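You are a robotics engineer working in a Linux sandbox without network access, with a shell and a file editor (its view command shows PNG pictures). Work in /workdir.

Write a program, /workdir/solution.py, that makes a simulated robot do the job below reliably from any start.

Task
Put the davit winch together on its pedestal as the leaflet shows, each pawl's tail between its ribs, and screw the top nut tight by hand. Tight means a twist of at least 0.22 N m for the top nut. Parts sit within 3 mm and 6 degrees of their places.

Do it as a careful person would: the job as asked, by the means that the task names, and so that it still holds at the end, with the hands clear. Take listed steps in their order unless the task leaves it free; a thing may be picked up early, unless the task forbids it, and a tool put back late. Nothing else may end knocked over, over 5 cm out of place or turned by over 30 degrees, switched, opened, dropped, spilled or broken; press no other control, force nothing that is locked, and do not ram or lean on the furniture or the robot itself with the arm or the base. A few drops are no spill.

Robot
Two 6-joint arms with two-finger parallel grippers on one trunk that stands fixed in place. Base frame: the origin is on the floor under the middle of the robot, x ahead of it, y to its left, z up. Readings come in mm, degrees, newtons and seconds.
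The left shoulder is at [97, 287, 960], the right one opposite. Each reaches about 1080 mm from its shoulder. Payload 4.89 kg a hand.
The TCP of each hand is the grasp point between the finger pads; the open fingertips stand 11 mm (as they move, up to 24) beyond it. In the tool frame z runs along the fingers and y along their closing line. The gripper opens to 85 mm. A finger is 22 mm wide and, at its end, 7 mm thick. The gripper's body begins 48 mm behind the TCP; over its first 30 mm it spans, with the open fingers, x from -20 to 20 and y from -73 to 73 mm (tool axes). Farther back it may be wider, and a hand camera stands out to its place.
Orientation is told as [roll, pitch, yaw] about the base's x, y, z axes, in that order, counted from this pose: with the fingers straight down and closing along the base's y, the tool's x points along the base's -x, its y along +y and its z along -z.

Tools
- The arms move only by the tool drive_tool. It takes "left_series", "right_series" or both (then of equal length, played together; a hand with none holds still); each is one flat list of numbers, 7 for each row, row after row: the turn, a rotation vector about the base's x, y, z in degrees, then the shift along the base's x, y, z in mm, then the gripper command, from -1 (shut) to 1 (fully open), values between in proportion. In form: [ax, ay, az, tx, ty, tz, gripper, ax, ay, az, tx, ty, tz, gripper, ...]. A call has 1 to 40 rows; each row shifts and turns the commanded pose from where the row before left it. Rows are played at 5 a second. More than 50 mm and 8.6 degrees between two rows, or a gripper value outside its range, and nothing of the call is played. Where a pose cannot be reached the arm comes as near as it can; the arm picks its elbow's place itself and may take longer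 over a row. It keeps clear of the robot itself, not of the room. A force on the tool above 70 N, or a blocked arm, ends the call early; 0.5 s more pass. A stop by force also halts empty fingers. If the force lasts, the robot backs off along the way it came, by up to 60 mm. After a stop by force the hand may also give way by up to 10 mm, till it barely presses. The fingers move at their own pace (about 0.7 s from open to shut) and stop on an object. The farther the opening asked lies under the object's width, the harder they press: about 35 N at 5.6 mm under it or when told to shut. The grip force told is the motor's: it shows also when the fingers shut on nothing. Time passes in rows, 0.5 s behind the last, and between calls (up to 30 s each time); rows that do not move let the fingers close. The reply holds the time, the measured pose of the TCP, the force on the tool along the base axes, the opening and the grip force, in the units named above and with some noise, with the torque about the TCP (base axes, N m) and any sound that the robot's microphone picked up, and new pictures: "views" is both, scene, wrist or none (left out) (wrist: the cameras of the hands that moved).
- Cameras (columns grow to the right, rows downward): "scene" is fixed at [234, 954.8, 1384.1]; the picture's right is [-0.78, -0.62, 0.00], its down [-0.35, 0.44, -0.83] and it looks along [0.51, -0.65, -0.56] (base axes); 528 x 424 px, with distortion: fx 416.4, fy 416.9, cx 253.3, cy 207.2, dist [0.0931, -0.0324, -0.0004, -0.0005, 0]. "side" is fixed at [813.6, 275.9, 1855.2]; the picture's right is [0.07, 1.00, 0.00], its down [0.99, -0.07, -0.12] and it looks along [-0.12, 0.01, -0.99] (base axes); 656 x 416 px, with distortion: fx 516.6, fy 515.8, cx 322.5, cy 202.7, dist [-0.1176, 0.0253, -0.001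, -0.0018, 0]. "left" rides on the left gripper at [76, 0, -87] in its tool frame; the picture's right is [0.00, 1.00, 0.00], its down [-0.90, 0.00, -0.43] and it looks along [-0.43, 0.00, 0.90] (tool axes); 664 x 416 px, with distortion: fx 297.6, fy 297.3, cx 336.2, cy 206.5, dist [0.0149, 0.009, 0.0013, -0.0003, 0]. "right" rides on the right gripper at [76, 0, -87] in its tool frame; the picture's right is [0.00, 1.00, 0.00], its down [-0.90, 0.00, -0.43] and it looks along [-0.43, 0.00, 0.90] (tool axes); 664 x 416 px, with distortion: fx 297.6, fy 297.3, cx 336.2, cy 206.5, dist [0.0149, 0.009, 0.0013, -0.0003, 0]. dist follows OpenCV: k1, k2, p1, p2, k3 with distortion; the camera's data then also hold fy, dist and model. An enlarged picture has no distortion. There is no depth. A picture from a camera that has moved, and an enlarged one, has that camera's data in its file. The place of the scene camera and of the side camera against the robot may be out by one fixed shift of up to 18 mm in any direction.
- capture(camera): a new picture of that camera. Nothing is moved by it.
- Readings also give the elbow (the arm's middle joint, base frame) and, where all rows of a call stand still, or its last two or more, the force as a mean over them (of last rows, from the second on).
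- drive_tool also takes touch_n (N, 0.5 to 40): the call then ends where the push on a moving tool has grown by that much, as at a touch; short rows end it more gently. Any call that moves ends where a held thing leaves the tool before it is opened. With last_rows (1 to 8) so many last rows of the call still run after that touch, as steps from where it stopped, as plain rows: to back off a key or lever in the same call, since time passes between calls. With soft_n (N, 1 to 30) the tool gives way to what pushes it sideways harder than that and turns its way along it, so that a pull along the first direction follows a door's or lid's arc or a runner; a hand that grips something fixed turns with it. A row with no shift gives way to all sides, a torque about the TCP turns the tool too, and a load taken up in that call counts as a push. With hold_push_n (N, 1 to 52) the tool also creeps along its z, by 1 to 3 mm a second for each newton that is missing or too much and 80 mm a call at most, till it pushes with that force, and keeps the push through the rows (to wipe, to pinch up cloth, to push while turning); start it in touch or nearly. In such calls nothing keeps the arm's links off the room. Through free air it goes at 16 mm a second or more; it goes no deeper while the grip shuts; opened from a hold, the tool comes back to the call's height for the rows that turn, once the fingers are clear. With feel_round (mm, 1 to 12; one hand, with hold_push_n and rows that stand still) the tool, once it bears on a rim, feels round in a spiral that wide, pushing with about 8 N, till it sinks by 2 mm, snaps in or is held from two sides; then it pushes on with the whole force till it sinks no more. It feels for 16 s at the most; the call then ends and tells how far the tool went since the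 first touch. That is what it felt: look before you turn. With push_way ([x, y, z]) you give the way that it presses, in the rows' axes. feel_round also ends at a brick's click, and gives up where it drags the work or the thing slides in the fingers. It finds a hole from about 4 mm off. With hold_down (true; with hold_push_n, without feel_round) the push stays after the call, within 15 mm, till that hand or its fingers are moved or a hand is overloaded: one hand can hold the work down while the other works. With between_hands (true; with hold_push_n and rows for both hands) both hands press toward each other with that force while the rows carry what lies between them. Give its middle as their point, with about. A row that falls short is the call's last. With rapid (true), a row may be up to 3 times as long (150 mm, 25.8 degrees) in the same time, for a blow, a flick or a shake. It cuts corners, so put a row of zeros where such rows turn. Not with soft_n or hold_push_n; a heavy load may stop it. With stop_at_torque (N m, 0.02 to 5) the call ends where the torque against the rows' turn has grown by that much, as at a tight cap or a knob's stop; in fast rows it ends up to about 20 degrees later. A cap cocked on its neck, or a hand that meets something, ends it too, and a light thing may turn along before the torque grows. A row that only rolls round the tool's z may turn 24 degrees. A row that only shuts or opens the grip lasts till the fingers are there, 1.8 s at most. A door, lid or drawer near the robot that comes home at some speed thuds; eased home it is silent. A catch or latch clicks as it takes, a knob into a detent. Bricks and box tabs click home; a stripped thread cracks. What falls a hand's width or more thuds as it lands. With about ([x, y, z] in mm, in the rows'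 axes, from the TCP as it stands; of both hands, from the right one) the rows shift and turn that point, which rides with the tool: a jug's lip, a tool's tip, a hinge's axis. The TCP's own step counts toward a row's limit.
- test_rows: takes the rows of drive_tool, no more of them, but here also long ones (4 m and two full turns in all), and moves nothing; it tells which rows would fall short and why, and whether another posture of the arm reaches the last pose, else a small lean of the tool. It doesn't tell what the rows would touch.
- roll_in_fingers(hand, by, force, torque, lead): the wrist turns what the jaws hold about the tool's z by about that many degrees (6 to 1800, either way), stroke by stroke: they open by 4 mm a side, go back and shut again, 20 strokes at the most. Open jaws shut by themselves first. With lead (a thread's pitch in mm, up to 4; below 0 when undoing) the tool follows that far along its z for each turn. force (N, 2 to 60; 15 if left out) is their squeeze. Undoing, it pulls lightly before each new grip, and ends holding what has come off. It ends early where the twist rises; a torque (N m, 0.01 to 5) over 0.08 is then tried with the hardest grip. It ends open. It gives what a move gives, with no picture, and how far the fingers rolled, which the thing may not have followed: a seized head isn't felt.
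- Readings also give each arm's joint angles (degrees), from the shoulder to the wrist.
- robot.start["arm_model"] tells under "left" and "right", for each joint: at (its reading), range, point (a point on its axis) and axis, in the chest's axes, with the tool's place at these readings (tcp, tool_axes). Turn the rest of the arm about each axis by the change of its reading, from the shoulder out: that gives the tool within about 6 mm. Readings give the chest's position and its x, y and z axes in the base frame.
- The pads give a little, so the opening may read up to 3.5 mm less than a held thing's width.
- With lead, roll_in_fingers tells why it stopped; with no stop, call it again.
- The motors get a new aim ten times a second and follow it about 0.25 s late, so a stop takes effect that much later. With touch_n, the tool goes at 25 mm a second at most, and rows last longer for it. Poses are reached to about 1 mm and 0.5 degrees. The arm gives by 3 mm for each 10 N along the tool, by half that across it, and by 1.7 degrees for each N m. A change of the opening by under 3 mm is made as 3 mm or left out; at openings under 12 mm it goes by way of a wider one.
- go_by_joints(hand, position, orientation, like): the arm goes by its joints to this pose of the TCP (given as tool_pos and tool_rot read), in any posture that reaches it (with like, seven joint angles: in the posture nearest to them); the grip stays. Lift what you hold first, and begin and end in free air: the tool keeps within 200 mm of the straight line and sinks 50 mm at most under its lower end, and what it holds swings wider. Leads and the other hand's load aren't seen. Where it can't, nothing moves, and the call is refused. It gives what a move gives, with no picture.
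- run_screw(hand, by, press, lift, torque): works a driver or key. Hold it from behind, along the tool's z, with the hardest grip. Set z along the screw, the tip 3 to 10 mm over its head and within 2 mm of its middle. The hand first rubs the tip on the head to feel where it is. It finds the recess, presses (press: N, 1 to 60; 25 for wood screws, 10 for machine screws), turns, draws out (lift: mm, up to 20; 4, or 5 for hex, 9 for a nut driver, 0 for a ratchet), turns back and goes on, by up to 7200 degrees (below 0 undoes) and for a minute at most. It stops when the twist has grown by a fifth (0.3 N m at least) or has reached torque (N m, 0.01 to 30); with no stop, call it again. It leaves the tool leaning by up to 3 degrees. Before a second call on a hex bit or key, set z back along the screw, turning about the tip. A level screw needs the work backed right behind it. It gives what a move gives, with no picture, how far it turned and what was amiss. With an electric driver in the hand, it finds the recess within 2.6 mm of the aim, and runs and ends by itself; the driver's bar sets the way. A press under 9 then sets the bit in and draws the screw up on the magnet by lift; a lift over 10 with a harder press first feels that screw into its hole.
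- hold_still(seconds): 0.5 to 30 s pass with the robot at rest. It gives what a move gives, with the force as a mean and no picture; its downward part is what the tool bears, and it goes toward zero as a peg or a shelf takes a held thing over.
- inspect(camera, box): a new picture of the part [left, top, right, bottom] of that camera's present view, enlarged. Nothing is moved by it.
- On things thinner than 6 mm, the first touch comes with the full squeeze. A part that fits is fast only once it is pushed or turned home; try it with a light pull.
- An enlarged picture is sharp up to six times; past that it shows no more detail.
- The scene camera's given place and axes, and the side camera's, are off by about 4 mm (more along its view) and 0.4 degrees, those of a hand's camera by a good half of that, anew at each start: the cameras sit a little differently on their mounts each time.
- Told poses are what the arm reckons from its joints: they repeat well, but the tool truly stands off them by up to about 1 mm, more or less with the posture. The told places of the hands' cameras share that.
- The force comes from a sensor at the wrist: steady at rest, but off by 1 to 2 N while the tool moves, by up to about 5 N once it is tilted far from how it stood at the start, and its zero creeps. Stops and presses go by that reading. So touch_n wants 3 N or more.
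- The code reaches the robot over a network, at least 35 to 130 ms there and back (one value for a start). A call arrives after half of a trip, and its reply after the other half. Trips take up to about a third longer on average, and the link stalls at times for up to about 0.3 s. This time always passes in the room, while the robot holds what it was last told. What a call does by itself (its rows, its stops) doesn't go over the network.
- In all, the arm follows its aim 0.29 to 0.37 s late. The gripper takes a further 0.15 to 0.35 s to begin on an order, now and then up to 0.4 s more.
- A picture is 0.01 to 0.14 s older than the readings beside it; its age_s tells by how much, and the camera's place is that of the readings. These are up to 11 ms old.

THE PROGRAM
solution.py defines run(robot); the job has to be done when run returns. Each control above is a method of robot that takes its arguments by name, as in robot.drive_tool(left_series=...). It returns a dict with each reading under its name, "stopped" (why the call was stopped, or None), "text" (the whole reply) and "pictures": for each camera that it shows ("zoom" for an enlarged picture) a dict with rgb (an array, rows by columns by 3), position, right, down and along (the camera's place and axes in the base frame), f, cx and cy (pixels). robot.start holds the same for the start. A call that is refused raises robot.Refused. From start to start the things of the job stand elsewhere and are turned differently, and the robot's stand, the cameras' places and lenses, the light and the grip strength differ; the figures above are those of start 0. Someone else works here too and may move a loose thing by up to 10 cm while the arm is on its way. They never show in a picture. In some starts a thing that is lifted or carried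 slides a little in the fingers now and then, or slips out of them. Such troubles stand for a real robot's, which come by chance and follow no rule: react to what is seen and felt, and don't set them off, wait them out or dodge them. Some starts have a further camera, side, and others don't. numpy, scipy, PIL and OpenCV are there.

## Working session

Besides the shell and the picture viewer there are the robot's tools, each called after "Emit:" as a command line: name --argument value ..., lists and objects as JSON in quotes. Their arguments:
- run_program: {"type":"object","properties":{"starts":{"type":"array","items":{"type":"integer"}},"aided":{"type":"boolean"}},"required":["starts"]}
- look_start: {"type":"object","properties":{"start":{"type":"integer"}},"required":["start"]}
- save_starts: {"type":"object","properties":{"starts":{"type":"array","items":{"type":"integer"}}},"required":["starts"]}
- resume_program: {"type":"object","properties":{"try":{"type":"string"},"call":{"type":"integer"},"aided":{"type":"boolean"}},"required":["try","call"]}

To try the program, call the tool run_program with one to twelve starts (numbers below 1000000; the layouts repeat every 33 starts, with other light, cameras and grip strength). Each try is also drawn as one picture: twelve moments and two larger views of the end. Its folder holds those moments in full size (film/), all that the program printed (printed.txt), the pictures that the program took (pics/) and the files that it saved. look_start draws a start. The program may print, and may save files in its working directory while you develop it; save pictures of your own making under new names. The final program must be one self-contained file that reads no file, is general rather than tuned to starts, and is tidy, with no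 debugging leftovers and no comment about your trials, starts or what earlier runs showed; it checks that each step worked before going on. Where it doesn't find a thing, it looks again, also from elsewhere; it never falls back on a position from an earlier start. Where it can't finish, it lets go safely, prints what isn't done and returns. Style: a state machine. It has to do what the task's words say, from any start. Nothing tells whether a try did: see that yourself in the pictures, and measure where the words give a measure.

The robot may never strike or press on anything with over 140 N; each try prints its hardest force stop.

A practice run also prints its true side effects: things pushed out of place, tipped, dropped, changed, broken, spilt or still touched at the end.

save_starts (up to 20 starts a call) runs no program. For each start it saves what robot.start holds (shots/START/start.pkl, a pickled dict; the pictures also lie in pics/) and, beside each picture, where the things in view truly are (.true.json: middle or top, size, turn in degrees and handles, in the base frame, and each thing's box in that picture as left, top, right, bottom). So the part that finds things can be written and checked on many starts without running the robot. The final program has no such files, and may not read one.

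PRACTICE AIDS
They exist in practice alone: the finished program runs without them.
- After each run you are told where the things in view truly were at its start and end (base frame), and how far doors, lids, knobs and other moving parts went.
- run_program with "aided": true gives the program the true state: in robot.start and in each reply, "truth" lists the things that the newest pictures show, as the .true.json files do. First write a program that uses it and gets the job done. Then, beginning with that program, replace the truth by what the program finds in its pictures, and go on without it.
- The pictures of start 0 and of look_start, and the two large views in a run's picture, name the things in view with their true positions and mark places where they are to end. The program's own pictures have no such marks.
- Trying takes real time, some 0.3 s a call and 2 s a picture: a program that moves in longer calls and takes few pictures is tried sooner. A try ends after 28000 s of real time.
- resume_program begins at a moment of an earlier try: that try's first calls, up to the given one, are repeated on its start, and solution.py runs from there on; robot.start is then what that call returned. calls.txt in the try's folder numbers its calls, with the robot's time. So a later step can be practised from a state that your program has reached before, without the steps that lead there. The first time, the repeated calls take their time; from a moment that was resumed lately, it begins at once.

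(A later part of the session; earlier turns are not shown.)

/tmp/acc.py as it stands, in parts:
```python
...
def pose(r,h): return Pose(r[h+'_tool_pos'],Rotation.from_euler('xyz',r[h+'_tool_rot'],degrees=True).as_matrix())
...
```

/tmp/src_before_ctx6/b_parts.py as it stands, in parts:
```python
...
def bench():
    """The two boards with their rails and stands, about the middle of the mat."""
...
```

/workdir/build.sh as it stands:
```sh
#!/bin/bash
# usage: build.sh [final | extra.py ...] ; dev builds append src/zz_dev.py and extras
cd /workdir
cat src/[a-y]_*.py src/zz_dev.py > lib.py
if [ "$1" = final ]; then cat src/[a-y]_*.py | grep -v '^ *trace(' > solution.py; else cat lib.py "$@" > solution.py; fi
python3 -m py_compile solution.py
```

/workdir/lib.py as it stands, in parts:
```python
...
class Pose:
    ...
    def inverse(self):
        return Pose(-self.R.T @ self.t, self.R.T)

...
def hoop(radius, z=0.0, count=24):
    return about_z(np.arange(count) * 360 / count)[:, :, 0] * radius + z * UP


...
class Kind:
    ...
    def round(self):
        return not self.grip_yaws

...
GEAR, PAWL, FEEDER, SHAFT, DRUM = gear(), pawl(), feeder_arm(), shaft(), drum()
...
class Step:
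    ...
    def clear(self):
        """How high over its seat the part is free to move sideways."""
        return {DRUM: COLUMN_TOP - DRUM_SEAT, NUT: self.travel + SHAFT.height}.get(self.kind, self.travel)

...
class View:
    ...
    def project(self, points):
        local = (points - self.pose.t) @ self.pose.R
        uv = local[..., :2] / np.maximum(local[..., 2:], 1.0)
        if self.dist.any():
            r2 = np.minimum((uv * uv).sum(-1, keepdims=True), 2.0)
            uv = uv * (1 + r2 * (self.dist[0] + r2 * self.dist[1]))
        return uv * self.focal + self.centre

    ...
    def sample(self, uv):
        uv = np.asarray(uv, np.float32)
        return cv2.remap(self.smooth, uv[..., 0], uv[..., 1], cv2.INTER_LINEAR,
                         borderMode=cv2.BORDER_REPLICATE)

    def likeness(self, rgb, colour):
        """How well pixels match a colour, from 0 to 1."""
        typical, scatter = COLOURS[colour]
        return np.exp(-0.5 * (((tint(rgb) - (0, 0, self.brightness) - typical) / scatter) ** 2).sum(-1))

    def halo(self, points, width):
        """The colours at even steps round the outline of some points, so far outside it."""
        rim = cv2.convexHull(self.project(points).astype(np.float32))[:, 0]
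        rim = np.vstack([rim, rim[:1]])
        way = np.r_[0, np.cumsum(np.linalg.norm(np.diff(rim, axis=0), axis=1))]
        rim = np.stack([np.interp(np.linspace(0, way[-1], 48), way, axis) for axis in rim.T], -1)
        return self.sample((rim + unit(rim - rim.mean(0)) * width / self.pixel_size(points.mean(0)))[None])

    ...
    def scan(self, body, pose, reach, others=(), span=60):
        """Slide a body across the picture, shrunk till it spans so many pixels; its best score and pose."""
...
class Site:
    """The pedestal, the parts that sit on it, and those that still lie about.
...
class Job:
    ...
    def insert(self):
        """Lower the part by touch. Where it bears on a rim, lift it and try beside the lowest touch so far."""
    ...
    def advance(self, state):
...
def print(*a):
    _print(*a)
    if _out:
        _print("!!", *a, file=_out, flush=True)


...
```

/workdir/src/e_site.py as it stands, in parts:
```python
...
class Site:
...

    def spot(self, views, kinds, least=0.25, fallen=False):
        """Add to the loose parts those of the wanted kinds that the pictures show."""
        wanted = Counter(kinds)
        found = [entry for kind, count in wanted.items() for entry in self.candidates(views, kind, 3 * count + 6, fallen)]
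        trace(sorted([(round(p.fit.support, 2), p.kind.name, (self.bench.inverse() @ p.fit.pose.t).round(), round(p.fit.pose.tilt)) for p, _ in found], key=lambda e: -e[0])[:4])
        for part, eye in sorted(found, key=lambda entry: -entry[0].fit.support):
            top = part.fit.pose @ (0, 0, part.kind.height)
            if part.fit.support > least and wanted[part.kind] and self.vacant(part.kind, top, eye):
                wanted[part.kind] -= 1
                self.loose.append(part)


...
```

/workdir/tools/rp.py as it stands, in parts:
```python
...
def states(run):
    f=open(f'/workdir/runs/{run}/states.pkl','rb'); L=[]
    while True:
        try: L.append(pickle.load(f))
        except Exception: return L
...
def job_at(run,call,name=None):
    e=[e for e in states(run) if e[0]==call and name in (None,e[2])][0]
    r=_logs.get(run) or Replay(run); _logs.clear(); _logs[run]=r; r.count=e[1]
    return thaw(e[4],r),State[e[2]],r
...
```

View /workdir/runs/038_start104/film.png

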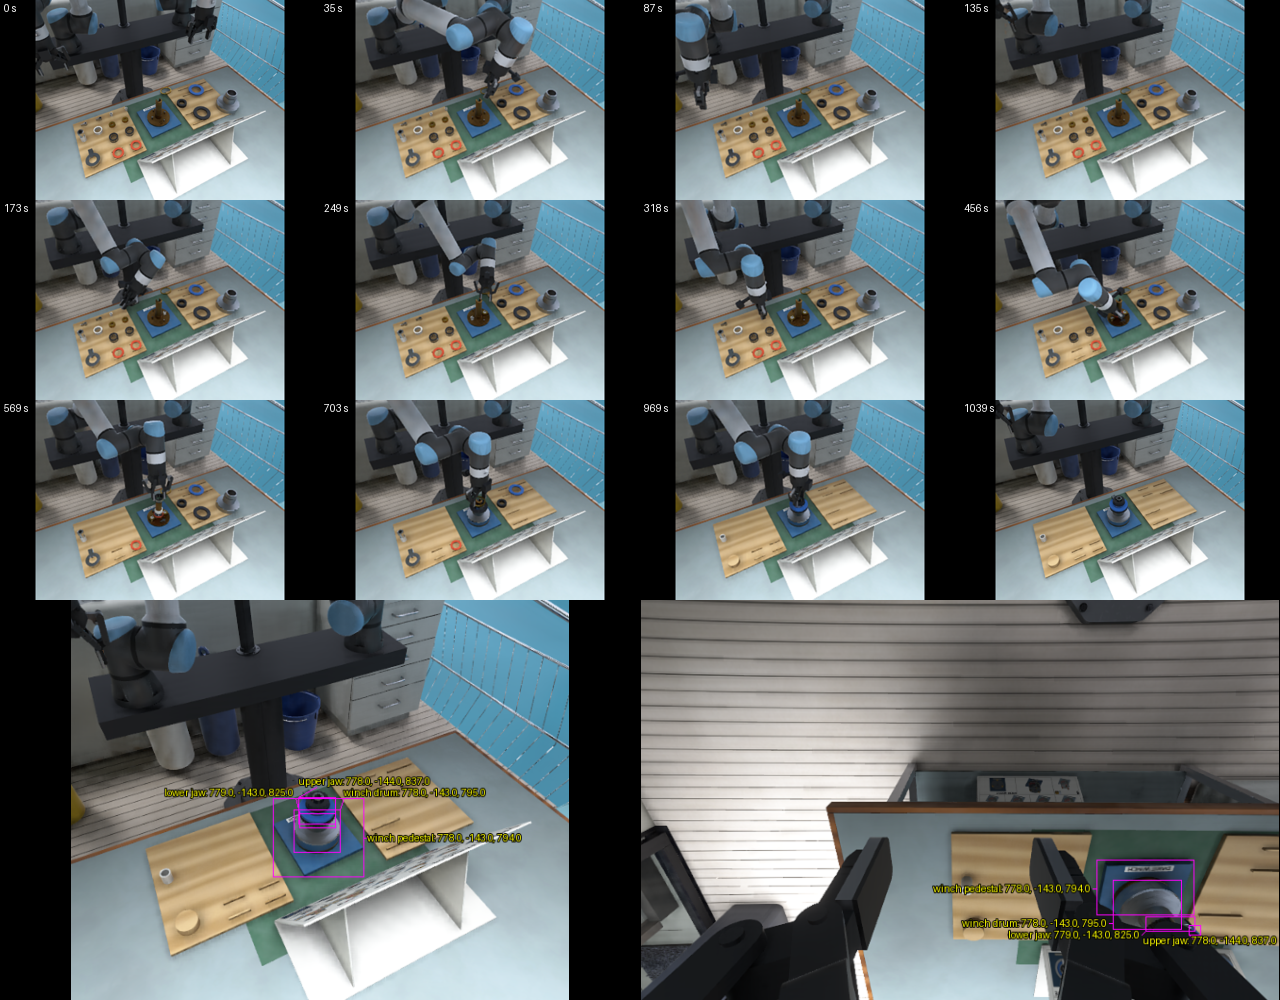

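```bash
cd /workdir
cat /tmp/t18.txt /tmp/ev1.txt | cut -c1-400; for s in 145 148 99 100 102 104; do echo == $s; sed -n '/TIGHTEN/,$p' runs/038_start$s/trace.txt | grep "sits\|!!\|STRAIGHTEN" | cut -c1-120; done; grep -h SOUND runs/038*/trace.txt
```

```text
037_start103 18 [] 16 [(0.38, 'gear'), (0.42, 'gear'), (0.5, 'bearing'), (0.57, 'drum')] REJ [(0.52, 'bush'), (0.46, 'bush'), (0.45, 'bush')]
037_start112 18 [] 16 [(0.35, 'gear'), (0.48, 'gear'), (0.51, 'feeder arm'), (0.64, 'pawl')] REJ [(0.51, 'bush'), (0.42, 'bush'), (0.41, 'bush')]
037_start113 18 [] 17 [(0.38, 'gear'), (0.42, 'gear'), (0.62, 'pawl'), (0.68, 'bearing')] REJ [(0.53, 'bush'), (0.44, 'bush'), (0.44, 'bush')]
037_start114 18 [] 17 [(0.42, 'gear'), (0.44, 'gear'), (0.52, 'pawl'), (0.58, 'pawl')] REJ [(0.48, 'bush'), (0.47, 'bush'), (0.45, 'bush')]
037_start115 18 [] 17 [(0.3, 'gear'), (0.37, 'gear'), (0.54, 'drum'), (0.59, 'pawl')] REJ [(0.49, 'bush'), (0.41, 'shaft'), (0.4, 'bush')]
037_start117 17 ['gear'] 17 [(0.4, 'gear'), (0.43, 'pawl'), (0.53, 'drum'), (0.62, 'pawl')] REJ [(0.53, 'bush'), (0.43, 'bush'), (0.38, 'bush')]
035_start70 18 [] 16 [(0.38, 'gear'), (0.38, 'gear'), (0.49, 'bearing'), (0.55, 'pawl')] REJ [(0.51, 'bush'), (0.44, 'bush'), (0.41, 'shaft')]
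035_start74 18 [] 17 [(0.34, 'gear'), (0.43, 'gear'), (0.58, 'pawl'), (0.63, 'pawl')] REJ [(0.49, 'bush'), (0.44, 'bush'), (0.44, 'bush')]
035_start77 18 [] 16 [(0.33, 'gear'), (0.38, 'gear'), (0.54, 'pawl'), (0.55, 'pawl')] REJ [(0.53, 'bush'), (0.45, 'bush'), (0.44, 'bush')]
035_start78 18 [] 18 [(0.29, 'gear'), (0.4, 'gear'), (0.57, 'pawl'), (0.61, 'pawl')] REJ [(0.54, 'bush'), (0.37, 'bush'), (0.34, 'bush')]
gear 61 median 0.83 cpu 2.2 weak: [(0.0, '03320', 131, 'F'), (0.0, '03320', 133, 'F'), (0.0, '03320', 135, 'F'), (0.0, '03320', 137, 'F'), (0.0, '03320', 139, 'F'), (0.0, '03320', 143, 'F'), (0.0, '03320', 145, 'F'), (0.0, '03577', 119), (0.0, '037112', 109, 'F'), (0.0, '037112', 117, 'F'), (0.0, '037112', 121, 'F'), (0.0, '037112', 126, 'F'), (0.0, '037112', 130, 'F'), (0.0, '037112', 138, 'F'), 
== 145
!! The top nut bears a twist of 0.46 N m.
      sits 1.00 [-0.1   0.07  0.01 -0.26  0.18  0.04]
      sits 0.86 [ 0.32 -0.09 -0.36 -0.54 -0.05 -0.09]
!! The winch is together and its top nut is tight.
!! real time 1789 cpu 118
== 148
!! The top nut bears a twist of 0.49 N m.
      sits 0.92 [ 0.06  0.24 -0.6  -0.13 -0.01  0.07]
      sits 0.87 [ 0.15 -0.18 -0.48 -0.46 -0.19 -2.85]
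!! The winch is together and its top nut is tight.
!! real time 1813 cpu 117
== 99
!! The top nut bears a twist of 0.49 N m.
      sits 0.97 [-0.23  0.14 -0.5   0.07 -0.02 -0.01]
      sits 0.91 [ 0.06  0.36 -0.13 -0.16 -0.77 -2.1 ]
!! The winch is together and its top nut is tight.
!! real time 1814 cpu 120
== 100
!! The top nut bears a twist of 0.39 N m.
      sits 0.94 [-0.06  0.08 -0.09 -0.14  0.16  0.06]
      sits 0.87 [-0.07 -0.21 -0.48 -0.7   0.01 -1.4 ]
!! The winch is together and its top nut is tight.
!! real time 1649 cpu 104
== 102
!! The top nut bears a twist of 0.56 N m.
      sits 0.94 [ 0.1   0.21 -0.64  0.1   0.1  -0.16]
      sits 0.90 [-0.03  0.04 -0.21 -0.45 -0.23 -1.67]
!! The winch is together and its top nut is tight.
!! real time 1649 cpu 113
== 104
!! The top nut bears a twist of 0.55 N m.
      sits 0.99 [-0.22 -0.02  0.24 -0.22  0.02 -0.12]
      sits 0.91 [-0.31 -0.   -0.05 -0.28  0.39  4.6 ]
[425] t987 STRAIGHTEN 
!! The top nut bears a twist of 0.52 N m.
      sits 0.95 [-0.28 -0.21  0.46 -0.31  0.03 -0.03]
      sits 0.90 [-0.27  0.01  0.   -0.22 -0.14  3.92]
!! The winch is together and its top nut is tight.
!! real time 1821 cpu 114
      SOUND 340 (heard: thud)
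```

```bash
cd /workdir && cat > tools/t19.py <<'E'
import sys,time; sys.path.insert(0,'/workdir/tools')
from rp import *
import lib
lib.trace=lambda *a:None
_c=Site.candidates; ALL=[]
def c(s,*a):
    L=list(_c(s,*a)); ALL.extend(L); return L
Site.candidates=c
_r=lib.resemblance
def res(view,kind,pose):
    v=_r(view,kind,pose)
    if kind is GEAR and v>0.15:
        outline,p=view.scan(kind.body,pose,5)
        skin=hoop((kind.radius+kind.bore)/2,kind.height)
        face=view.likeness(view.sample(view.project(p@skin)[None]),kind.colour).mean()
        around=view.likeness(view.halo(p@kind.hull,5),kind.colour).mean()
        print('   ',p.t.round(),'v %.2f outline %.2f face %.2f around %.2f'%(v,outline,face,around))
    return v
lib.resemblance=res
for run in sys.argv[1:]:
    e=[e for e in states(run) if e[2]=='SURVEY'][0]
    job,st,r=job_at(run,e[0],'SURVEY'); ALL.clear()
    job.advance(st); s=job.site
    print(run,sorted(((round(float(p.fit.support),2),(s.bench.inverse()@p.fit.pose.t).round().tolist(),p in s.loose) for p,eye in ALL if p.kind is GEAR),reverse=True)[:6])
E
OMP_NUM_THREADS=1 timeout 200 python3 tools/t19.py 037_start117 | cut -c1-300; grep -c . runs/038*/trace.txt; for s in 145 148 99 100 102 104; do grep -A2 SURVEY runs/038_start$s/trace.txt | tail -1 | grep -o "(gear[^)]*)" | tr '\n' ' '; echo; done; cat src/c_vision.py
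```

```text
    [ 770. -111.  735.] v 0.41 outline 0.41 face 0.81 around 0.01
    [ 770. -110.  735.] v 0.37 outline 0.37 face 0.96 around 0.01
    [ 771. -111.  735.] v 0.38 outline 0.38 face 0.80 around 0.01
    [ 770. -111.  735.] v 0.39 outline 0.40 face 0.80 around 0.01
    [ 770. -110.  735.] v 0.40 outline 0.41 face 0.96 around 0.01
    [ 771. -110.  735.] v 0.39 outline 0.39 face 0.80 around 0.01
    [672. -26. 735.] v 0.24 outline 0.24 face 0.54 around 0.00
037_start117 [(0.4, [-50.0, -215.0, 9.0], True), (0.39, [-50.0, -215.0, 9.0], False), (0.24, [-148.0, -130.0, 9.0], False), (0.06, [102.0, -148.0, 9.0], False), (0.05, [102.0, -157.0, 10.0], False), (0.05, [96.0, -332.0, 9.0], False)]
runs/038_start100/trace.txt:437
runs/038_start102/trace.txt:447
runs/038_start104/trace.txt:467
runs/038_start145/trace.txt:484
runs/038_start148/trace.txt:467
runs/038_start99/trace.txt:483
(gear [ -51. -216.    9.] 0.48) (gear [ -69. -117.   10.] 0.37) 
(gear [ -50. -215.    9.] 0.35) (gear [ -57. -111.   10.] 0.27) 
(gear [ -50. -149.    9.] 0.46) (gear [ -50. -215.    9.] 0.43) 
(gear [ -50. -150.    9.] 0.43) (gear [ -50. -215.    9.] 0.41) 
(gear [ -50. -150.    9.] 0.45) (gear [ -50. -215.    9.] 0.42) 
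(gear [ -51. -215.    9.] 0.45) (gear [ -50. -150.    9.] 0.41) 
# -------------------------------------------------------------------------------- vision


LYING = 60.0

# The parts' colours as tints against the picture's brightness, and how far these scatter.
COLOURS = {
    "white": ((0.05, 0.01, 0.55), (0.20, 0.08, 0.30)),
    "steel": ((0.05, 0.04, -0.45), (0.22, 0.08, 0.35)),
    "dark": ((-0.03, 0.0, -0.80), (0.22, 0.08, 0.30)),
    "brass": ((1.15, 0.33, -0.55), (0.30, 0.10, 0.60)),
    "red": ((1.25, -0.23, -0.15), (0.35, 0.12, 0.50)),
    "blue": ((-0.98, 0.05, -0.25), (0.30, 0.12, 0.50)),
}


@dataclass
class Fit:
    """A measured pose, its covariance, and the share of the expected edges that were seen."""
    pose: Pose
    cov: np.ndarray
    support: float = 0.0

    def loosened(self, shift, angle, axes=None):
        return Fit(self.pose, self.cov + spread(shift, angle, axes), self.support)

    def seen_from(self, frame):
        """The same fit, told in another frame."""
        both = np.kron(np.eye(2), frame.R)
        return Fit(frame.inverse() @ self.pose, both.T @ self.cov @ both, self.support)

    def disagreement(self, other):
        """How many standard deviations lie between two fits."""
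        gap = other.pose.minus(self.pose)
        return math.sqrt(gap @ np.linalg.solve(self.cov + other.cov, gap))

    def fused(self, other):
        gain = self.cov @ np.linalg.inv(self.cov + other.cov)
        return Fit(self.pose.nudged(gain @ other.pose.minus(self.pose)), self.cov - gain @ self.cov, other.support)


def tint(rgb):
    """Colour as logarithms: red over blue, green over the two others, and brightness."""
    red, green, blue = np.moveaxis(np.log(np.asarray(rgb, np.float32) + 8), -1, 0)
    return np.stack([red - blue, green - (red + blue) / 2, (red + green + blue) / 3], -1)


def annulus(inner, outer):
    """A kernel that averages over a ring, with radii in cells."""
    n = math.ceil(outer)
    radius = np.hypot(*np.mgrid[-n:n + 1, -n:n + 1])
    kernel = np.clip(outer + 0.5 - radius, 0, 1) * np.clip(radius - inner + 0.5, 0, 1)
    return (kernel / kernel.sum()).astype(np.float32)


def rim_match(field_, radius):
    """How well a circle, with a radius in cells, agrees with a grain field at each place."""
    weight = annulus(radius - 0.5, radius + 0.5)
    n = len(weight) // 2
    angle = 2 * np.arctan2(*np.mgrid[-n:n + 1, -n:n + 1])
    return sum(cv2.filter2D(field_[..., k], -1, weight * wave(angle)) for k, wave in enumerate((np.cos, np.sin)))


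def peaks(score, gap, count, least):
    """Indices of the highest values of a map, some cells apart."""
    score, found = score.copy(), []
    while len(found) < count and score.max() > least:
        at = np.unravel_index(score.argmax(), score.shape)
        found.append(at)
        score[..., max(at[-2] - gap, 0):at[-2] + gap + 1, max(at[-1] - gap, 0):at[-1] + gap + 1] = least
    return found


def pedestal_guesses(views):
    """Points under a bronze disc on a blue plate, on which the views agree best."""
    cell = 8.0
    grid = np.stack(np.meshgrid(np.arange(540, 1000, 15.0), np.arange(150, 1250, cell),
                                np.arange(-1000, 1000, cell), indexing="ij"), -1)[..., [1, 2, 0]]
    score = np.zeros(grid.shape[:3])
    for view, level in itertools.product(views, range(len(grid))):
        uv = view.project(grid[level] + 16 * UP)
        warmth = tint(view.sample(uv))[..., 0] * view.inside(uv)
        bronze = cv2.filter2D(np.clip((warmth - 0.6) / 0.25, 0, 1), -1, annulus(0, 50 / cell))
        blue = cv2.filter2D(np.clip((-warmth - 0.2) / 0.2, 0, 1), -1, annulus(62 / cell, 80 / cell))
        score[level] += np.sqrt(np.maximum(bronze * blue, 0))
    return [grid[at] for at in peaks(score, 10, 3, 0.2)]


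def grain(image, sigma=0.9, floor=3.0):
    """Edge direction at each pixel as a doubled angle; its size nears 1 at clear edges."""
    smooth = cv2.GaussianBlur(image, (0, 0), sigma)
    gx = cv2.Sobel(smooth, cv2.CV_32F, 1, 0) * (sigma / 8)
    gy = cv2.Sobel(smooth, cv2.CV_32F, 0, 1) * (sigma / 8)
    xx, yy, xy = (gx * gx).sum(2), (gy * gy).sum(2), (gx * gy).sum(2)
    field_ = np.dstack([xx - yy, 2 * xy]) / (xx + yy + floor ** 2)[..., None]
    return cv2.GaussianBlur(field_, (0, 0), 0.8)


def doubled(normals):
    return np.c_[normals[:, 0] ** 2 - normals[:, 1] ** 2, 2 * normals[:, 0] * normals[:, 1]]


class View:
    """One picture, the camera's pose, and the bodies that may stand in its way."""

    def __init__(self, picture, pose=None, screens=()):
        axes = np.array([picture["right"], picture["down"], picture["along"]]).T
        self.pose = pose or Pose(picture["position"], Rotation.from_matrix(axes).as_matrix())
        self.focal = np.array([picture["f"], picture.get("fy", picture["f"])])
        self.centre = np.array([picture["cx"], picture["cy"]])
        self.dist = np.array(picture.get("dist", np.zeros(5)), float)
        self.image = picture["rgb"].astype(np.float32)
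        self.smooth = cv2.GaussianBlur(self.image, (0, 0), 0.9)
        self.size = np.array(self.image.shape[1::-1])
        self.screens = list(screens)
        self.brightness = np.median(tint(self.image[::4, ::4])[..., 2])
        self.noise = np.median(np.linalg.norm(self.smooth[2::4] - self.smooth[:-2:4], axis=2))
        self._grains = {}

    def project(self, points):
        local = (points - self.pose.t) @ self.pose.R
        uv = local[..., :2] / np.maximum(local[..., 2:], 1.0)
        if self.dist.any():
            r2 = np.minimum((uv * uv).sum(-1, keepdims=True), 2.0)
            uv = uv * (1 + r2 * (self.dist[0] + r2 * self.dist[1]))
        return uv * self.focal + self.centre

    def pixel_size(self, point):
        return float((point - self.pose.t) @ self.pose.R[:, 2]) / self.focal[0]

    def inside(self, uv, border=0):
        return ((uv >= border) & (uv <= self.size - 1 - border)).all(-1)

    def sample(self, uv):
        uv = np.asarray(uv, np.float32)
        return cv2.remap(self.smooth, uv[..., 0], uv[..., 1], cv2.INTER_LINEAR,
                         borderMode=cv2.BORDER_REPLICATE)

    def likeness(self, rgb, colour):
        """How well pixels match a colour, from 0 to 1."""
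        typical, scatter = COLOURS[colour]
        return np.exp(-0.5 * (((tint(rgb) - (0, 0, self.brightness) - typical) / scatter) ** 2).sum(-1))

    def halo(self, points, width):
        """The colours at even steps round the outline of some points, so far outside it."""
        rim = cv2.convexHull(self.project(points).astype(np.float32))[:, 0]
        rim = np.vstack([rim, rim[:1]])
        way = np.r_[0, np.cumsum(np.linalg.norm(np.diff(rim, axis=0), axis=1))]
        rim = np.stack([np.interp(np.linspace(0, way[-1], 48), way, axis) for axis in rim.T], -1)
        return self.sample((rim + unit(rim - rim.mean(0)) * width / self.pixel_size(points.mean(0)))[None])

    def shows(self, points, others=()):
        """Which points lie in the picture, clear of the screens and of the other bodies."""
        return self.inside(self.project(points), 3) & in_sight(points, self.pose.t, [*self.screens, *others], 1.0)

    def visible(self, body, pose, others=(), most=1500):
        """The visible edge data of a body (a list of placed shapes), in the body's frame."""
        eye = pose.inverse() @ self.pose.t
        found = [(where, shape.edges(where.inverse() @ eye)) for shape, where in body]
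        edges = np.vstack([np.c_[where @ e[:, :3], e[:, 3:6] @ where.R.T, e[:, 6]] for where, e in found])
        edges = edges[self.inside(self.project(pose @ edges[:, :3]), 3)]
        edges = edges[::1 + len(edges) // most]
        edges = edges[self.shows(pose @ edges[:, :3], others)]
        edges = edges[in_sight(edges[:, :3], eye, body, -0.3)]
        if pose.tilt > LYING:
            # A rim that is seen edge on counts as one line, however many points it has.
            cell = max(body[0][0].spacing / self.pixel_size(pose.t), 1.0)
            edges = edges[np.unique(np.rint(self.project(pose @ edges[:, :3]) / cell), axis=0, return_index=True)[1]]
        return edges

    def trace(self, edges, pose):
        """The pixels of edge points, and the edges' normals there."""
        uv = self.project(pose @ edges[:, :3])
        along = unit(self.project(pose @ (edges[:, :3] + 0.1 * edges[:, 3:6])) - uv)
        return uv, np.c_[-along[:, 1], along[:, 0]]

    def scan(self, body, pose, reach, others=(), span=60):
        """Slide a body across the picture, shrunk till it spans so many pixels; its best score and pose."""
        edges = self.visible(body, pose, others, 350)
        if len(edges) < 15:
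            return -1.0, pose
        uv, normals = self.trace(edges, pose)
        pixel = self.pixel_size(pose @ edges[:, :3].mean(0))
        step = int(np.clip(round(np.ptp(uv, axis=0).max() / span), 1, 6))
        n = min(int(reach / pixel / step) + 1, 100)
        if step not in self._grains:
            whole = self.image[:self.size[1] // step * step, :self.size[0] // step * step]
            small = cv2.resize(whole, None, fx=1 / step, fy=1 / step, interpolation=cv2.INTER_AREA)
            self._grains[step] = np.pad(grain(small), ((102, 102), (102, 102), (0, 0)))
        corner = np.rint((uv + 0.5) / step - 0.5).astype(int) + 102 - n
        windows = sliding_window_view(self._grains[step], (2 * n + 1, 2 * n + 1), (0, 1))
        weights = (doubled(normals) * edges[:, 6:] / edges[:, 6].sum()).astype(np.float32)
        score = np.tensordot(weights, windows[corner[:, 1], corner[:, 0]], 2)
        _, best, _, (u, v) = cv2.minMaxLoc(score)
        return best, pose.shifted(self.pose.R[:, :2] @ (np.array([u - n, v - n]) * step * pixel))

    def nearest_edges(self, uv, normals, reach):
        """Offsets along the normals to the likeliest edge within reach, NaN where there is none."""
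        s = np.arange(-round(reach) - 2, round(reach) + 2.01, 0.5)
        at = uv[:, None] + s[None, :, None] * normals[:, None]
        along = 1.5 * normals[:, None, ::-1] * (1, -1)
        before, after = self.sample(at - along), self.sample(at + along)
        profile = (before + self.sample(at) + after) / 3
        slope, s = np.linalg.norm(profile[:, 4:] - profile[:, :-4], axis=2), s[2:-2]
        left, here, right = slope[:, :-2], slope[:, 1:-1], slope[:, 2:]
        least = np.maximum(np.clip(2 * self.noise, 3, 6), 1.2 * np.linalg.norm(after - before, axis=2)[:, 3:-3])
        merit = np.where((here >= left) & (here > right) & (here > least),
                         np.sqrt(here) * np.exp(-1.5 * (s[1:-1] / reach) ** 2), 0)
        at = np.arange(len(uv)), merit.argmax(1)
        fine = 0.25 * (left[at] - right[at]) / np.minimum(left[at] - 2 * here[at] + right[at], -1e-6)
        return np.where(merit[at] > 0, s[1:-1][at[1]] + fine, np.nan)

    def refine(self, body, start, prior, others=(), widest=10.0):
        """Pull a body's edges onto the picture's, weighed against the prior fit."""
        pose, stiffness = start, np.linalg.inv(prior.cov)
        # The models are good to about 0.15 mm, which in a close picture is more than a pixel.
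        scatter = math.hypot(1.0, 0.15 / self.pixel_size(start.t))
        for reach in scatter * np.geomspace(widest / scatter ** 0.5, 2, 6 if widest > 4 else 3):
            edges = self.visible(body, pose, others)
            if len(edges) < 15:
                return Fit(prior.pose, prior.cov)
            uv, normals = self.trace(edges, pose)
            offset = self.nearest_edges(uv, normals, reach)
            seen, expected = np.isfinite(offset), edges[:, 6].sum()
            goal, normals, edges = (uv + offset[:, None] * normals)[seen], normals[seen], edges[seen]
            for _ in range(3):
                world = pose @ edges[:, :3]
                local = (world - self.pose.t) @ self.pose.R
                miss = ((self.project(world) - goal) * normals).sum(1)
                pull = np.c_[normals, -(normals * local[:, :2]).sum(1) / local[:, 2]]
                pull = (pull * self.focal[0] / local[:, 2:]) @ self.pose.R.T
                jacobian = np.c_[pull, np.cross(world - pose.t, pull) * math.pi / 180]
                # Neighbouring edge points err together, so they count as some forty readings.
                weight = min(1.0, 40 / expected) / (0.6 * scatter) ** 2 / (1 + (miss / max(reach / 3, 0.8 * scatter)) ** 2) ** 2
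                information = jacobian.T @ (jacobian * weight[:, None]) + stiffness
                force = jacobian.T @ (weight * miss) + stiffness @ pose.minus(prior.pose)
                pose = pose.nudged(-np.linalg.solve(information, force))
        return Fit(pose, np.linalg.inv(information), np.exp(-0.5 * (miss / scatter) ** 2).sum() / expected)

    def fits(self, body, prior, reach, guesses=(), others=(), span=60, apart=10):
        """Fits of a body within reach of the prior pose or of other guesses at it, the best first."""
        scans = [self.scan(body, guess, reach, others, span) for guess in [prior.pose, *guesses]]
        starts = [scans[0][1]]
        for _, pose in sorted(scans[1:], key=lambda scan: -scan[0]):
            if len(starts) < 6 and all(np.linalg.norm(pose.minus(s)) > apart for s in starts[1:]):
                starts.append(pose)
        fits = [self.refine(body, self.refine(body, start, prior, others).pose, prior, others, 4) for start in starts]
        return sorted(fits, key=lambda fit: -fit.support)

    def locate(self, *arguments, **options):
        return self.fits(*arguments, **options)[0]

    def doubted(self, fit, size):
        """A fit with the doubt added that lies in the camera's pose and in a body's apparent size."""
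        sight = fit.pose.t - self.pose.t
        along = np.r_[sight * 0.05 / size, 0, 0, 0]
        return Fit(fit.pose, fit.cov + np.outer(along, along), fit.support).loosened(0.25, 0.4)
```

```bash
cd /workdir && cat tools/ev3.py; cat /tmp/ev1.txt | cut -c300-1200; cat tools/slips.py; sed -n 1,270p src/b_parts.py
```

```text
# search scores: true (part unknown) and best false (all known) per kind on survey pictures, and on the recorded searches
import sys,time,os; sys.path.insert(0,'/workdir/tools')
from rp import *
import lib
lib.trace=lambda *a: None
def survey_case(run):
    S=states(run); e=[e for e in S if e[2]=='SURVEY'][0]
    job,st,r=job_at(run,e[0],'SURVEY'); VIEWS.clear(); sp=Site.spot; Site.spot=lambda *a,**k: None
    job.survey(); Site.spot=sp
    old=thaw([e for e in S if e[2]=='CHOOSE'][0][4],None); job.site.loose=old.site.loose
    return job.site,list(VIEWS)
res={}
for run in sys.argv[1:]:
    site,views=survey_case(run); near=sorted(views,key=lambda v:np.linalg.norm(v.pose.t-site.pedestal.t))[:3]
    allp=list(site.loose)
    for kind in {p.kind for p in allp}:
        p=[p for p in allp if p.kind is kind][0]; c=p.fit.pose@kind.centre
        site.loose=[q for q in allp if q is not p]
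        v=min(views,key=lambda v:np.linalg.norm(v.project(c)-v.size*(0.5,0.4)))
        C=[x[0] for x in site.candidates([v],kind,4,True)]
        true=max([(x.fit.support,x.fit.pose.tilt) for x in C if math.dist((x.fit.pose@kind.centre)[:2],c[:2])<14],default=(0,0))
        site.loose=allp
        F=[x[0] for v in near[:2] for x in site.candidates([v],kind,5,True)]
        f=max(F,key=lambda x:x.fit.support,default=None)
        res.setdefault(kind.name,[]).append('%.2f%s/%.2f%s'%(true[0],'L'*int(true[1]>60),f.fit.support if f else 0,'L'*int(bool(f) and f.fit.pose.tilt>60)))
for k,v in sorted(res.items()): print(k.ljust(14),'  '.join(x.ljust(11) for x in v))
037112', 121, 'F'), (0.0, '037112', 126, 'F'), (0.0, '037112', 130, 'F'), (0.0, '037112', 138, 'F'), (0.0, '037112', 143, 'F')]
from viz import *
import os
for run in sorted(os.listdir('/workdir/runs')):
    if not os.path.exists(f'/workdir/runs/{run}/log.pkl') or run<(sys.argv[1] if len(sys.argv)>1 else '009'): continue
    f=open(f'/workdir/runs/{run}/log.pkl','rb'); L=[]
    while True:
        try: L.append(pickle.load(f))
        except Exception: break
    n=0; out=[]; prev=L[0][2]
    for i,(name,kw,r) in enumerate(L[1:],1):
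        if isinstance(r,str) or name!='drive_tool': continue
        h='left' if 'left_series' in kw else 'right'
        if r[h+'_finger_force']>10 and prev[h+'_finger_force']<10: n+=1; t0=r['t']; p0=np.array(r[h+'_tool_pos'])
        if r['stopped'] and 'left the tool' in r['stopped']:
            out.append(f"carry {n} call {i} {r['t']-t0:.1f}s after grip, moved {np.array(r[h+'_tool_pos'])-p0} F {prev[h+'_finger_force']} rows {len(kw[h+'_series'])//7} {r['stopped'][:18]}")
        prev=r
    if n: print(run,n,out)
# ------------------------------------------------------------- the winch, as the leaflet has it

FLANGE, COLUMN_TOP, DRUM_SEAT = 22.0, 138.0, 24.0
GEAR_PINS = ((0.0, 34.1), (0.0, -34.1))
PAWL_PINS = ((-38.1, -8.0), (38.1, 8.0))
BOARD, RAIL = 9.0, 16.0


@dataclass(frozen=True, eq=False)
class Kind:
    """A sort of part. Its origin is on its axis, at the underside of what the fingers hold.

    One that isn't round is pinched only at the given yaws, and end to end if it has a length.
    """
    name: str
    shape: Shape
    radius: float
    bore: float
    height: float
    colour: str
    rests_at: float = BOARD
    grip_yaws: tuple = ()
    length: float = 0.0
    turns: tuple = (0,)

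    def phases(self, pose):
        """A pose at the small turns about the axis that have to be tried when looking for it."""
        return [pose @ placed(0, 0, 0, angle) for angle in self.turns]

    @property
    def width(self):
        return self.length or 2 * self.radius

    @property
    def middle(self):
        return np.array([self.width / 2 - self.radius, 0.0, 0.0])

    @cached_property
    def centre(self):
        return (self.hull.min(0) + self.hull.max(0)) / 2

    @cached_property
    def size(self):
        return float(np.linalg.norm(self.hull - self.centre, axis=1).max())

    @property
    def reversible(self):
        """Whether it is the same upside down."""
        return self.hull[:, 2].min() == 0

    @property
    def rolls(self):
        """The turns about its x axis at which it can come to rest after a fall."""
        return (0, 90) if self.height > 10 else (0,) if self.reversible else (0, 180)

    @property
    def round(self):
        return not self.grip_yaws

    @property
    def body(self):
        return [(self.shape, Pose())]

    @cached_property
    def hull(self):
        return np.vstack(self.shape.corners())

    @cached_property
    def extent(self):
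        return float(np.hypot(*self.hull.T[:2]).max())

    @property
    def footprint(self):
        return self.extent if self.round else self.radius

    def tipped(self, pose, pivot, slack=0.0, coarseness=1.0):
        """A pose tipped every way about one of its points, as by lying across a rail or a board's edge."""
        most = min(40.0, math.degrees(math.atan2(RAIL, self.extent))) + slack
        step = coarseness * min(8.0, 300 / np.ptp(self.hull[:, 2]))
        angles = [(0.0, 0.0)] + [(angle, way) for angle in np.arange(step, most + 1, step)
                                 for way in np.linspace(0, 360, int(2 * math.pi * angle / step), endpoint=False)]
        return [pose.turned(pose.R @ about_z(way) @ (angle, 0, 0), pose @ pivot) for angle, way in angles]


def bored(bore, outer, height, chamfer=0.8, spacing=1.5):
    shape = Shape(spacing).tube(bore, outer, 0, height).circle(bore + chamfer, height).circle(bore, chamfer)
    return shape.circle(bore, height - chamfer) if chamfer else shape


def ring(name, outer, bore, height, colour, rests_at=BOARD):
    shape = bored(bore, outer, height, spacing=outer / 12).circle(outer, height).circle(outer, 0)
    return Kind(name, shape.flank(outer, 0, height), outer, bore, height, colour, rests_at)


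def toothed(name, tip, root, bore, height, chamfer, colour, rests_at=BOARD):
    shape = bored(bore, tip, height, chamfer, spacing=tip / 14)
    shape.circle(tip, height, share=0.3).circle(root, height, share=0.35).circle(tip, 0, share=0.3)
    return Kind(name, shape.flank(tip - 0.15, 0, height), tip, bore, height, colour, rests_at)


def gear():
    shape = bored(7.45, 15.4, 13, chamfer=0, spacing=0.7)
    tooth = ((13.2, -6.9), (15.4, -3.3), (15.4, 3.3), (13.2, 6.9), (13.2, 15.6))
    for start in np.arange(16) * 22.5:
        corners = np.array([about_z(start + angle)[:, 0] * radius for radius, angle in tooth])
        shape.spacing = 0.7
        shape.line(*corners + 13 * UP).line(*corners)
        shape.spacing = 2.6
        shape.line(corners[1], corners[1] + 13 * UP).line(corners[2], corners[2] + 13 * UP)
    shape.spacing = 0.7
    return Kind("gear", shape, 15.4, 7.45, 13, "brass", turns=tuple(np.arange(-3, 3) * 3.75))


def pawl():
    shape = bored(3.45, 6.8, 13, spacing=0.7).flank(6.8, 0, 13).box((6, -1.9, 0), (20.9, 1.9, 13))
    for z in (0, 13):
        shape.circle(6.8, z, arc=(22, 338)).line((6.3, 2.5, z), (20.9, 1.7, z), (20.9, -1.7, z), (6.3, -2.5, z))
    for y in (1.7, -1.7):
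        shape.line((20.9, y, 0), (20.9, y, 13))
    return Kind("pawl", shape, 6.8, 3.45, 13, "steel", grip_yaws=(90, 270), length=27.7)


def feeder_arm():
    shape = Shape(2.0).tube(14.95, 28, 0, 6).box((27, -8.8, 0), (51, 8.8, 6)).box((10, -3.9, 0), (16, 3.9, 6))
    shape.box((45.5, -8.8, -16.5), (51, 8.8, 0)).flank(28, 0, 6)
    shape.circle(15.75, 6, arc=(16, 344)).circle(14.95, 5.2, arc=(16, 344)).circle(14.95, 0.8, arc=(16, 344))
    shape.circle(28, 6, arc=(19, 341)).circle(28, 0, arc=(19, 341))
    shape.line((26.6, 8.8, 6), (51, 8.8, 6), (51, -8.8, 6), (26.6, -8.8, 6))
    shape.line((14.5, 3.9, 6), (10, 3.9, 6), (10, -3.9, 6), (14.5, -3.9, 6))
    shape.line((51, 8.8, 6), (51, 8.8, -16.5), (51, -8.8, -16.5), (51, -8.8, 6))
    yaws = tuple(end + yaw for end in (0, 180) for yaw in range(-36, 37, 12))
    return Kind("feeder arm", shape, 28, 14.95, 6, "steel", rests_at=29, grip_yaws=yaws, turns=(0, -6, 6, -12, 12, -18, 18))


def shaft():
    shape = Shape(1.0).tube(0, 12.5, 0, 13).tube(0, 11.5, 0, 14).tube(0, 7.45, -50, 0)
    shape.circle(11.5, 14).circle(12.5, 13).circle(12.5, 0).flank(12.5, 0, 13).flank(7.45, -20, 0)
    return Kind("shaft", shape, 12.5, 0, 14, "steel", rests_at=59)


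def drum():
    shape = Shape(3.0).tube(20.45, 25, -49, 20).tube(20.45, 29, -49, 0).tube(51, 56, -72, -49)
    shape.tube(20.45, 50, -49, -44.5).tube(20.45, 41, -44.5, -40.5)
    shape.circle(24, 21).circle(25, 20).circle(20.45, 21).circle(29, 0)
    shape.circle(56, -72, share=0.5).circle(56, -49).circle(54, -46).circle(20.45, -48).circle(29, -35)
    shape.flank(25, 0, 20).flank(29, -35, 0).flank(56, -72, -49)
    return Kind("drum", shape, 25, 20.45, 21, "steel", rests_at=BOARD + 72)


def pedestal():
    shape = Shape(4.0).box((-85, -80, 0), (85, 80, 12.8)).rectangle(-85, 85, -80, 80, 12.8)
    shape.rectangle(-82.55, -69.4, -45.4, 45.4, 12.8).tube(0, 56, 12.8, 20.4).circle(56, 20.4)
    shape.tube(0, 16.4, 20, 41.7).flank(14.5, 44, 120).tube(7.95, 14.5, 41.7, 136.8).tube(9, 13, 136, COLUMN_TOP)
    shape.spacing = 1.5
    shape.circle(16.4, 41.7).circle(14.5, 120, arc=(150, 210))
    for radius, z in ((14.5, 136.8), (13, COLUMN_TOP), (9, COLUMN_TOP), (7.95, COLUMN_TOP - 1)):
        shape.circle(radius, z, arc=(-140, 140))
    for side in (1, -1):
        shape.line((-11.9, side * 8.3, 120), (-11.9, side * 8.3, 136))
    for pins, radius, top in ((GEAR_PINS, 4, 40.7), (PAWL_PINS, 3, 37.7)):
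        for at in pins:
            shape.tube(0, radius, 20, top - 1, at).tube(0, radius - 1, 20, top, at)
            shape.circle(radius - 1, top, at).circle(radius, top - 1, at).flank(radius, 23, top - 2, at)
    for side, rib in itertools.product((1, -1), (32.8, 43.4)):
        x, y = side * (rib + np.array([-1.2, 1.2])), -side * np.array([2.1, 14.1])
        shape.box((x[0], y[0], 20), (x[1], y[1], 24.8)).rectangle(*x, *y, 24.8)
    return shape


def board(cradles):
    """A board about its middle, with a pair of rails for each thin ring."""
    shape = Shape(4.0).box((-140, -130, 0), (140, 130, BOARD)).rectangle(-140, 140, -130, 130, BOARD)
    for x, y, gap, half in cradles:
        for rail in (x - gap, x + gap):
            shape.box((rail - 2.2, y - half, 0), (rail + 2.2, y + half, RAIL))
    return shape


def leaflet():
    """The leaflet leans back by 30 degrees from the middle of its foot: its rim, and a stepped wedge round it."""
    wedge, heights = Shape(), 260 * np.linspace(0, 1, 15) ** 1.4
    for low, high in zip(heights, heights[1:]):
        wedge.box((0.577 * low - 4, -250, 0), (230, 250, high))
    return Shape(4.0).line((100, -210, 176), (0, -210, 3), (0, 210, 3), (100, 210, 176)), wedge


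BUSH = ring("bush", 7, 4.45, 16, "white")
SPACER = ring("spacer", 19, 14.95, 16, "white")
BEARING = ring("bearing", 20, 14.95, 20, "dark")
WASHER = ring("washer", 24, 14.95, 4, "red", RAIL)
STRIPPER = ring("stripper ring", 31, 25.5, 5, "brass", RAIL)
UPPER_JAW = ring("upper jaw", 42, 25.5, 7, "blue", RAIL)
LOWER_JAW = toothed("lower jaw", 42, 40.5, 25.5, 8, 0, "dark", RAIL)
NUT = toothed("top nut", 26.1, 24.6, 15, 16, 0, "dark")
GEAR, PAWL, FEEDER, SHAFT, DRUM = gear(), pawl(), feeder_arm(), shaft(), drum()
PEDESTAL = pedestal()
LEAFLET_RIM, LEAFLET = leaflet()
# The left board and the right one. Each pair of rails is told by its middle, its half gap and its half length.
CRADLES = (((-75, 78, 33.5, 42), (-90, -30, 25.5, 31), (85, -75, 33.5, 42)),
           ((103, 95, 19.3, 24), (103, 15, 19.3, 24)))
BOARDS = (board(CRADLES[0]), board(CRADLES[1]).tube(0, 24, 0, 29, (95, -85)).tube(0, 11.5, 0, 37, (-30, -100)))
BOARD_PLACES, LEAFLET_PLACE = (placed(0, 250, 0), placed(0, -250, 0)), placed(184, 0, 0)


@dataclass(frozen=True, eq=False)
class Step:
    """A part's seat on the pedestal, and how far above it the part first meets what guides it.

    The guide is the pedestal itself, or else the seated part of the given kind.
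    """
    kind: Kind
    seat: Pose
    travel: float
    guide: Kind = None
    thread: float = 0.0

    @property
    def play(self):
        """How well the part has to be centred: a gear has no chamfer to lead it in."""
        return 0.3 if self.kind is GEAR else 0.5

    @property
    def clear(self):
        """How high over its seat the part is free to move sideways."""
        return {DRUM: COLUMN_TOP - DRUM_SEAT, NUT: self.travel + SHAFT.height}.get(self.kind, self.travel)

    @property
    def push(self):
        """The force that may be used where it binds; a thin ring would swing in the fingers."""
        return 30 if self.kind.height > 10 else 10

    @property
    def lift(self):
        """How high over its seat the part is brought in."""
        return max(self.clear + 20, COLUMN_TOP + 27 - self.seat.t[2])

    @property
    def mouth(self):
        """Points round the top of the guide, in the seat's frame."""
        radius = {SHAFT: 9.0, DRUM: 14.0, NUT: 11.5}.get(self.kind, self.kind.bore - 0.5)
        return hoop(radius, self.clear + self.kind.hull[:, 2].min() * self.kind.round)


def stacked(kind, z, meets, guide=None, yaw=0.0):
    return Step(kind, placed(0, 0, z, yaw), meets - z, guide)


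# The nut drags the feeder arm along in its slot, so the arm is set that much the other way.
DRAG = 5.0
FEEDER_SEAT, NUT_SEAT = placed(0, 0, 121, 180), placed(0, 0, 126.6)
PITCH, TIGHT = 1.5, 0.22

STEPS = [
    *(Step(BUSH, placed(*at, FLANGE), 18.7) for at in GEAR_PINS),
    *(Step(GEAR, placed(*at, FLANGE), 16.0) for at in GEAR_PINS),
    *(Step(PAWL, placed(*at, FLANGE, yaw), 15.7) for at, yaw in zip(PAWL_PINS, (90, -90))),
    stacked(WASHER, 42, COLUMN_TOP),
    stacked(BEARING, 46, COLUMN_TOP),
    stacked(SPACER, 66, COLUMN_TOP),
    stacked(BEARING, 82, COLUMN_TOP),
    stacked(DRUM, DRUM_SEAT + 72, 152),
    stacked(LOWER_JAW, 96, 117, DRUM),
    stacked(STRIPPER, 104, 117, DRUM),
    stacked(UPPER_JAW, 109, 117, DRUM),
    stacked(WASHER, 117, COLUMN_TOP),
    stacked(FEEDER, 121, COLUMN_TOP, yaw=180 + DRAG),
    stacked(SHAFT, COLUMN_TOP, COLUMN_TOP + 50),
    Step(NUT, NUT_SEAT, 11.4, thread=5.2),
]
```

```bash
cd /workdir && sed -i 's/def spot(self, views, kinds, least=0.25, fallen=False)/def spot(self, views, kinds, least=0.15, fallen=False)/' src/e_site.py && ./build.sh && (OMP_NUM_THREADS=1 nice timeout 1700 python3 tools/ev3.py 038_start145 038_start148 038_start99 038_start100 038_start102 038_start104 > /tmp/ev3.txt 2>&1 &) ; sleep 3
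```

```text
(no output)
```

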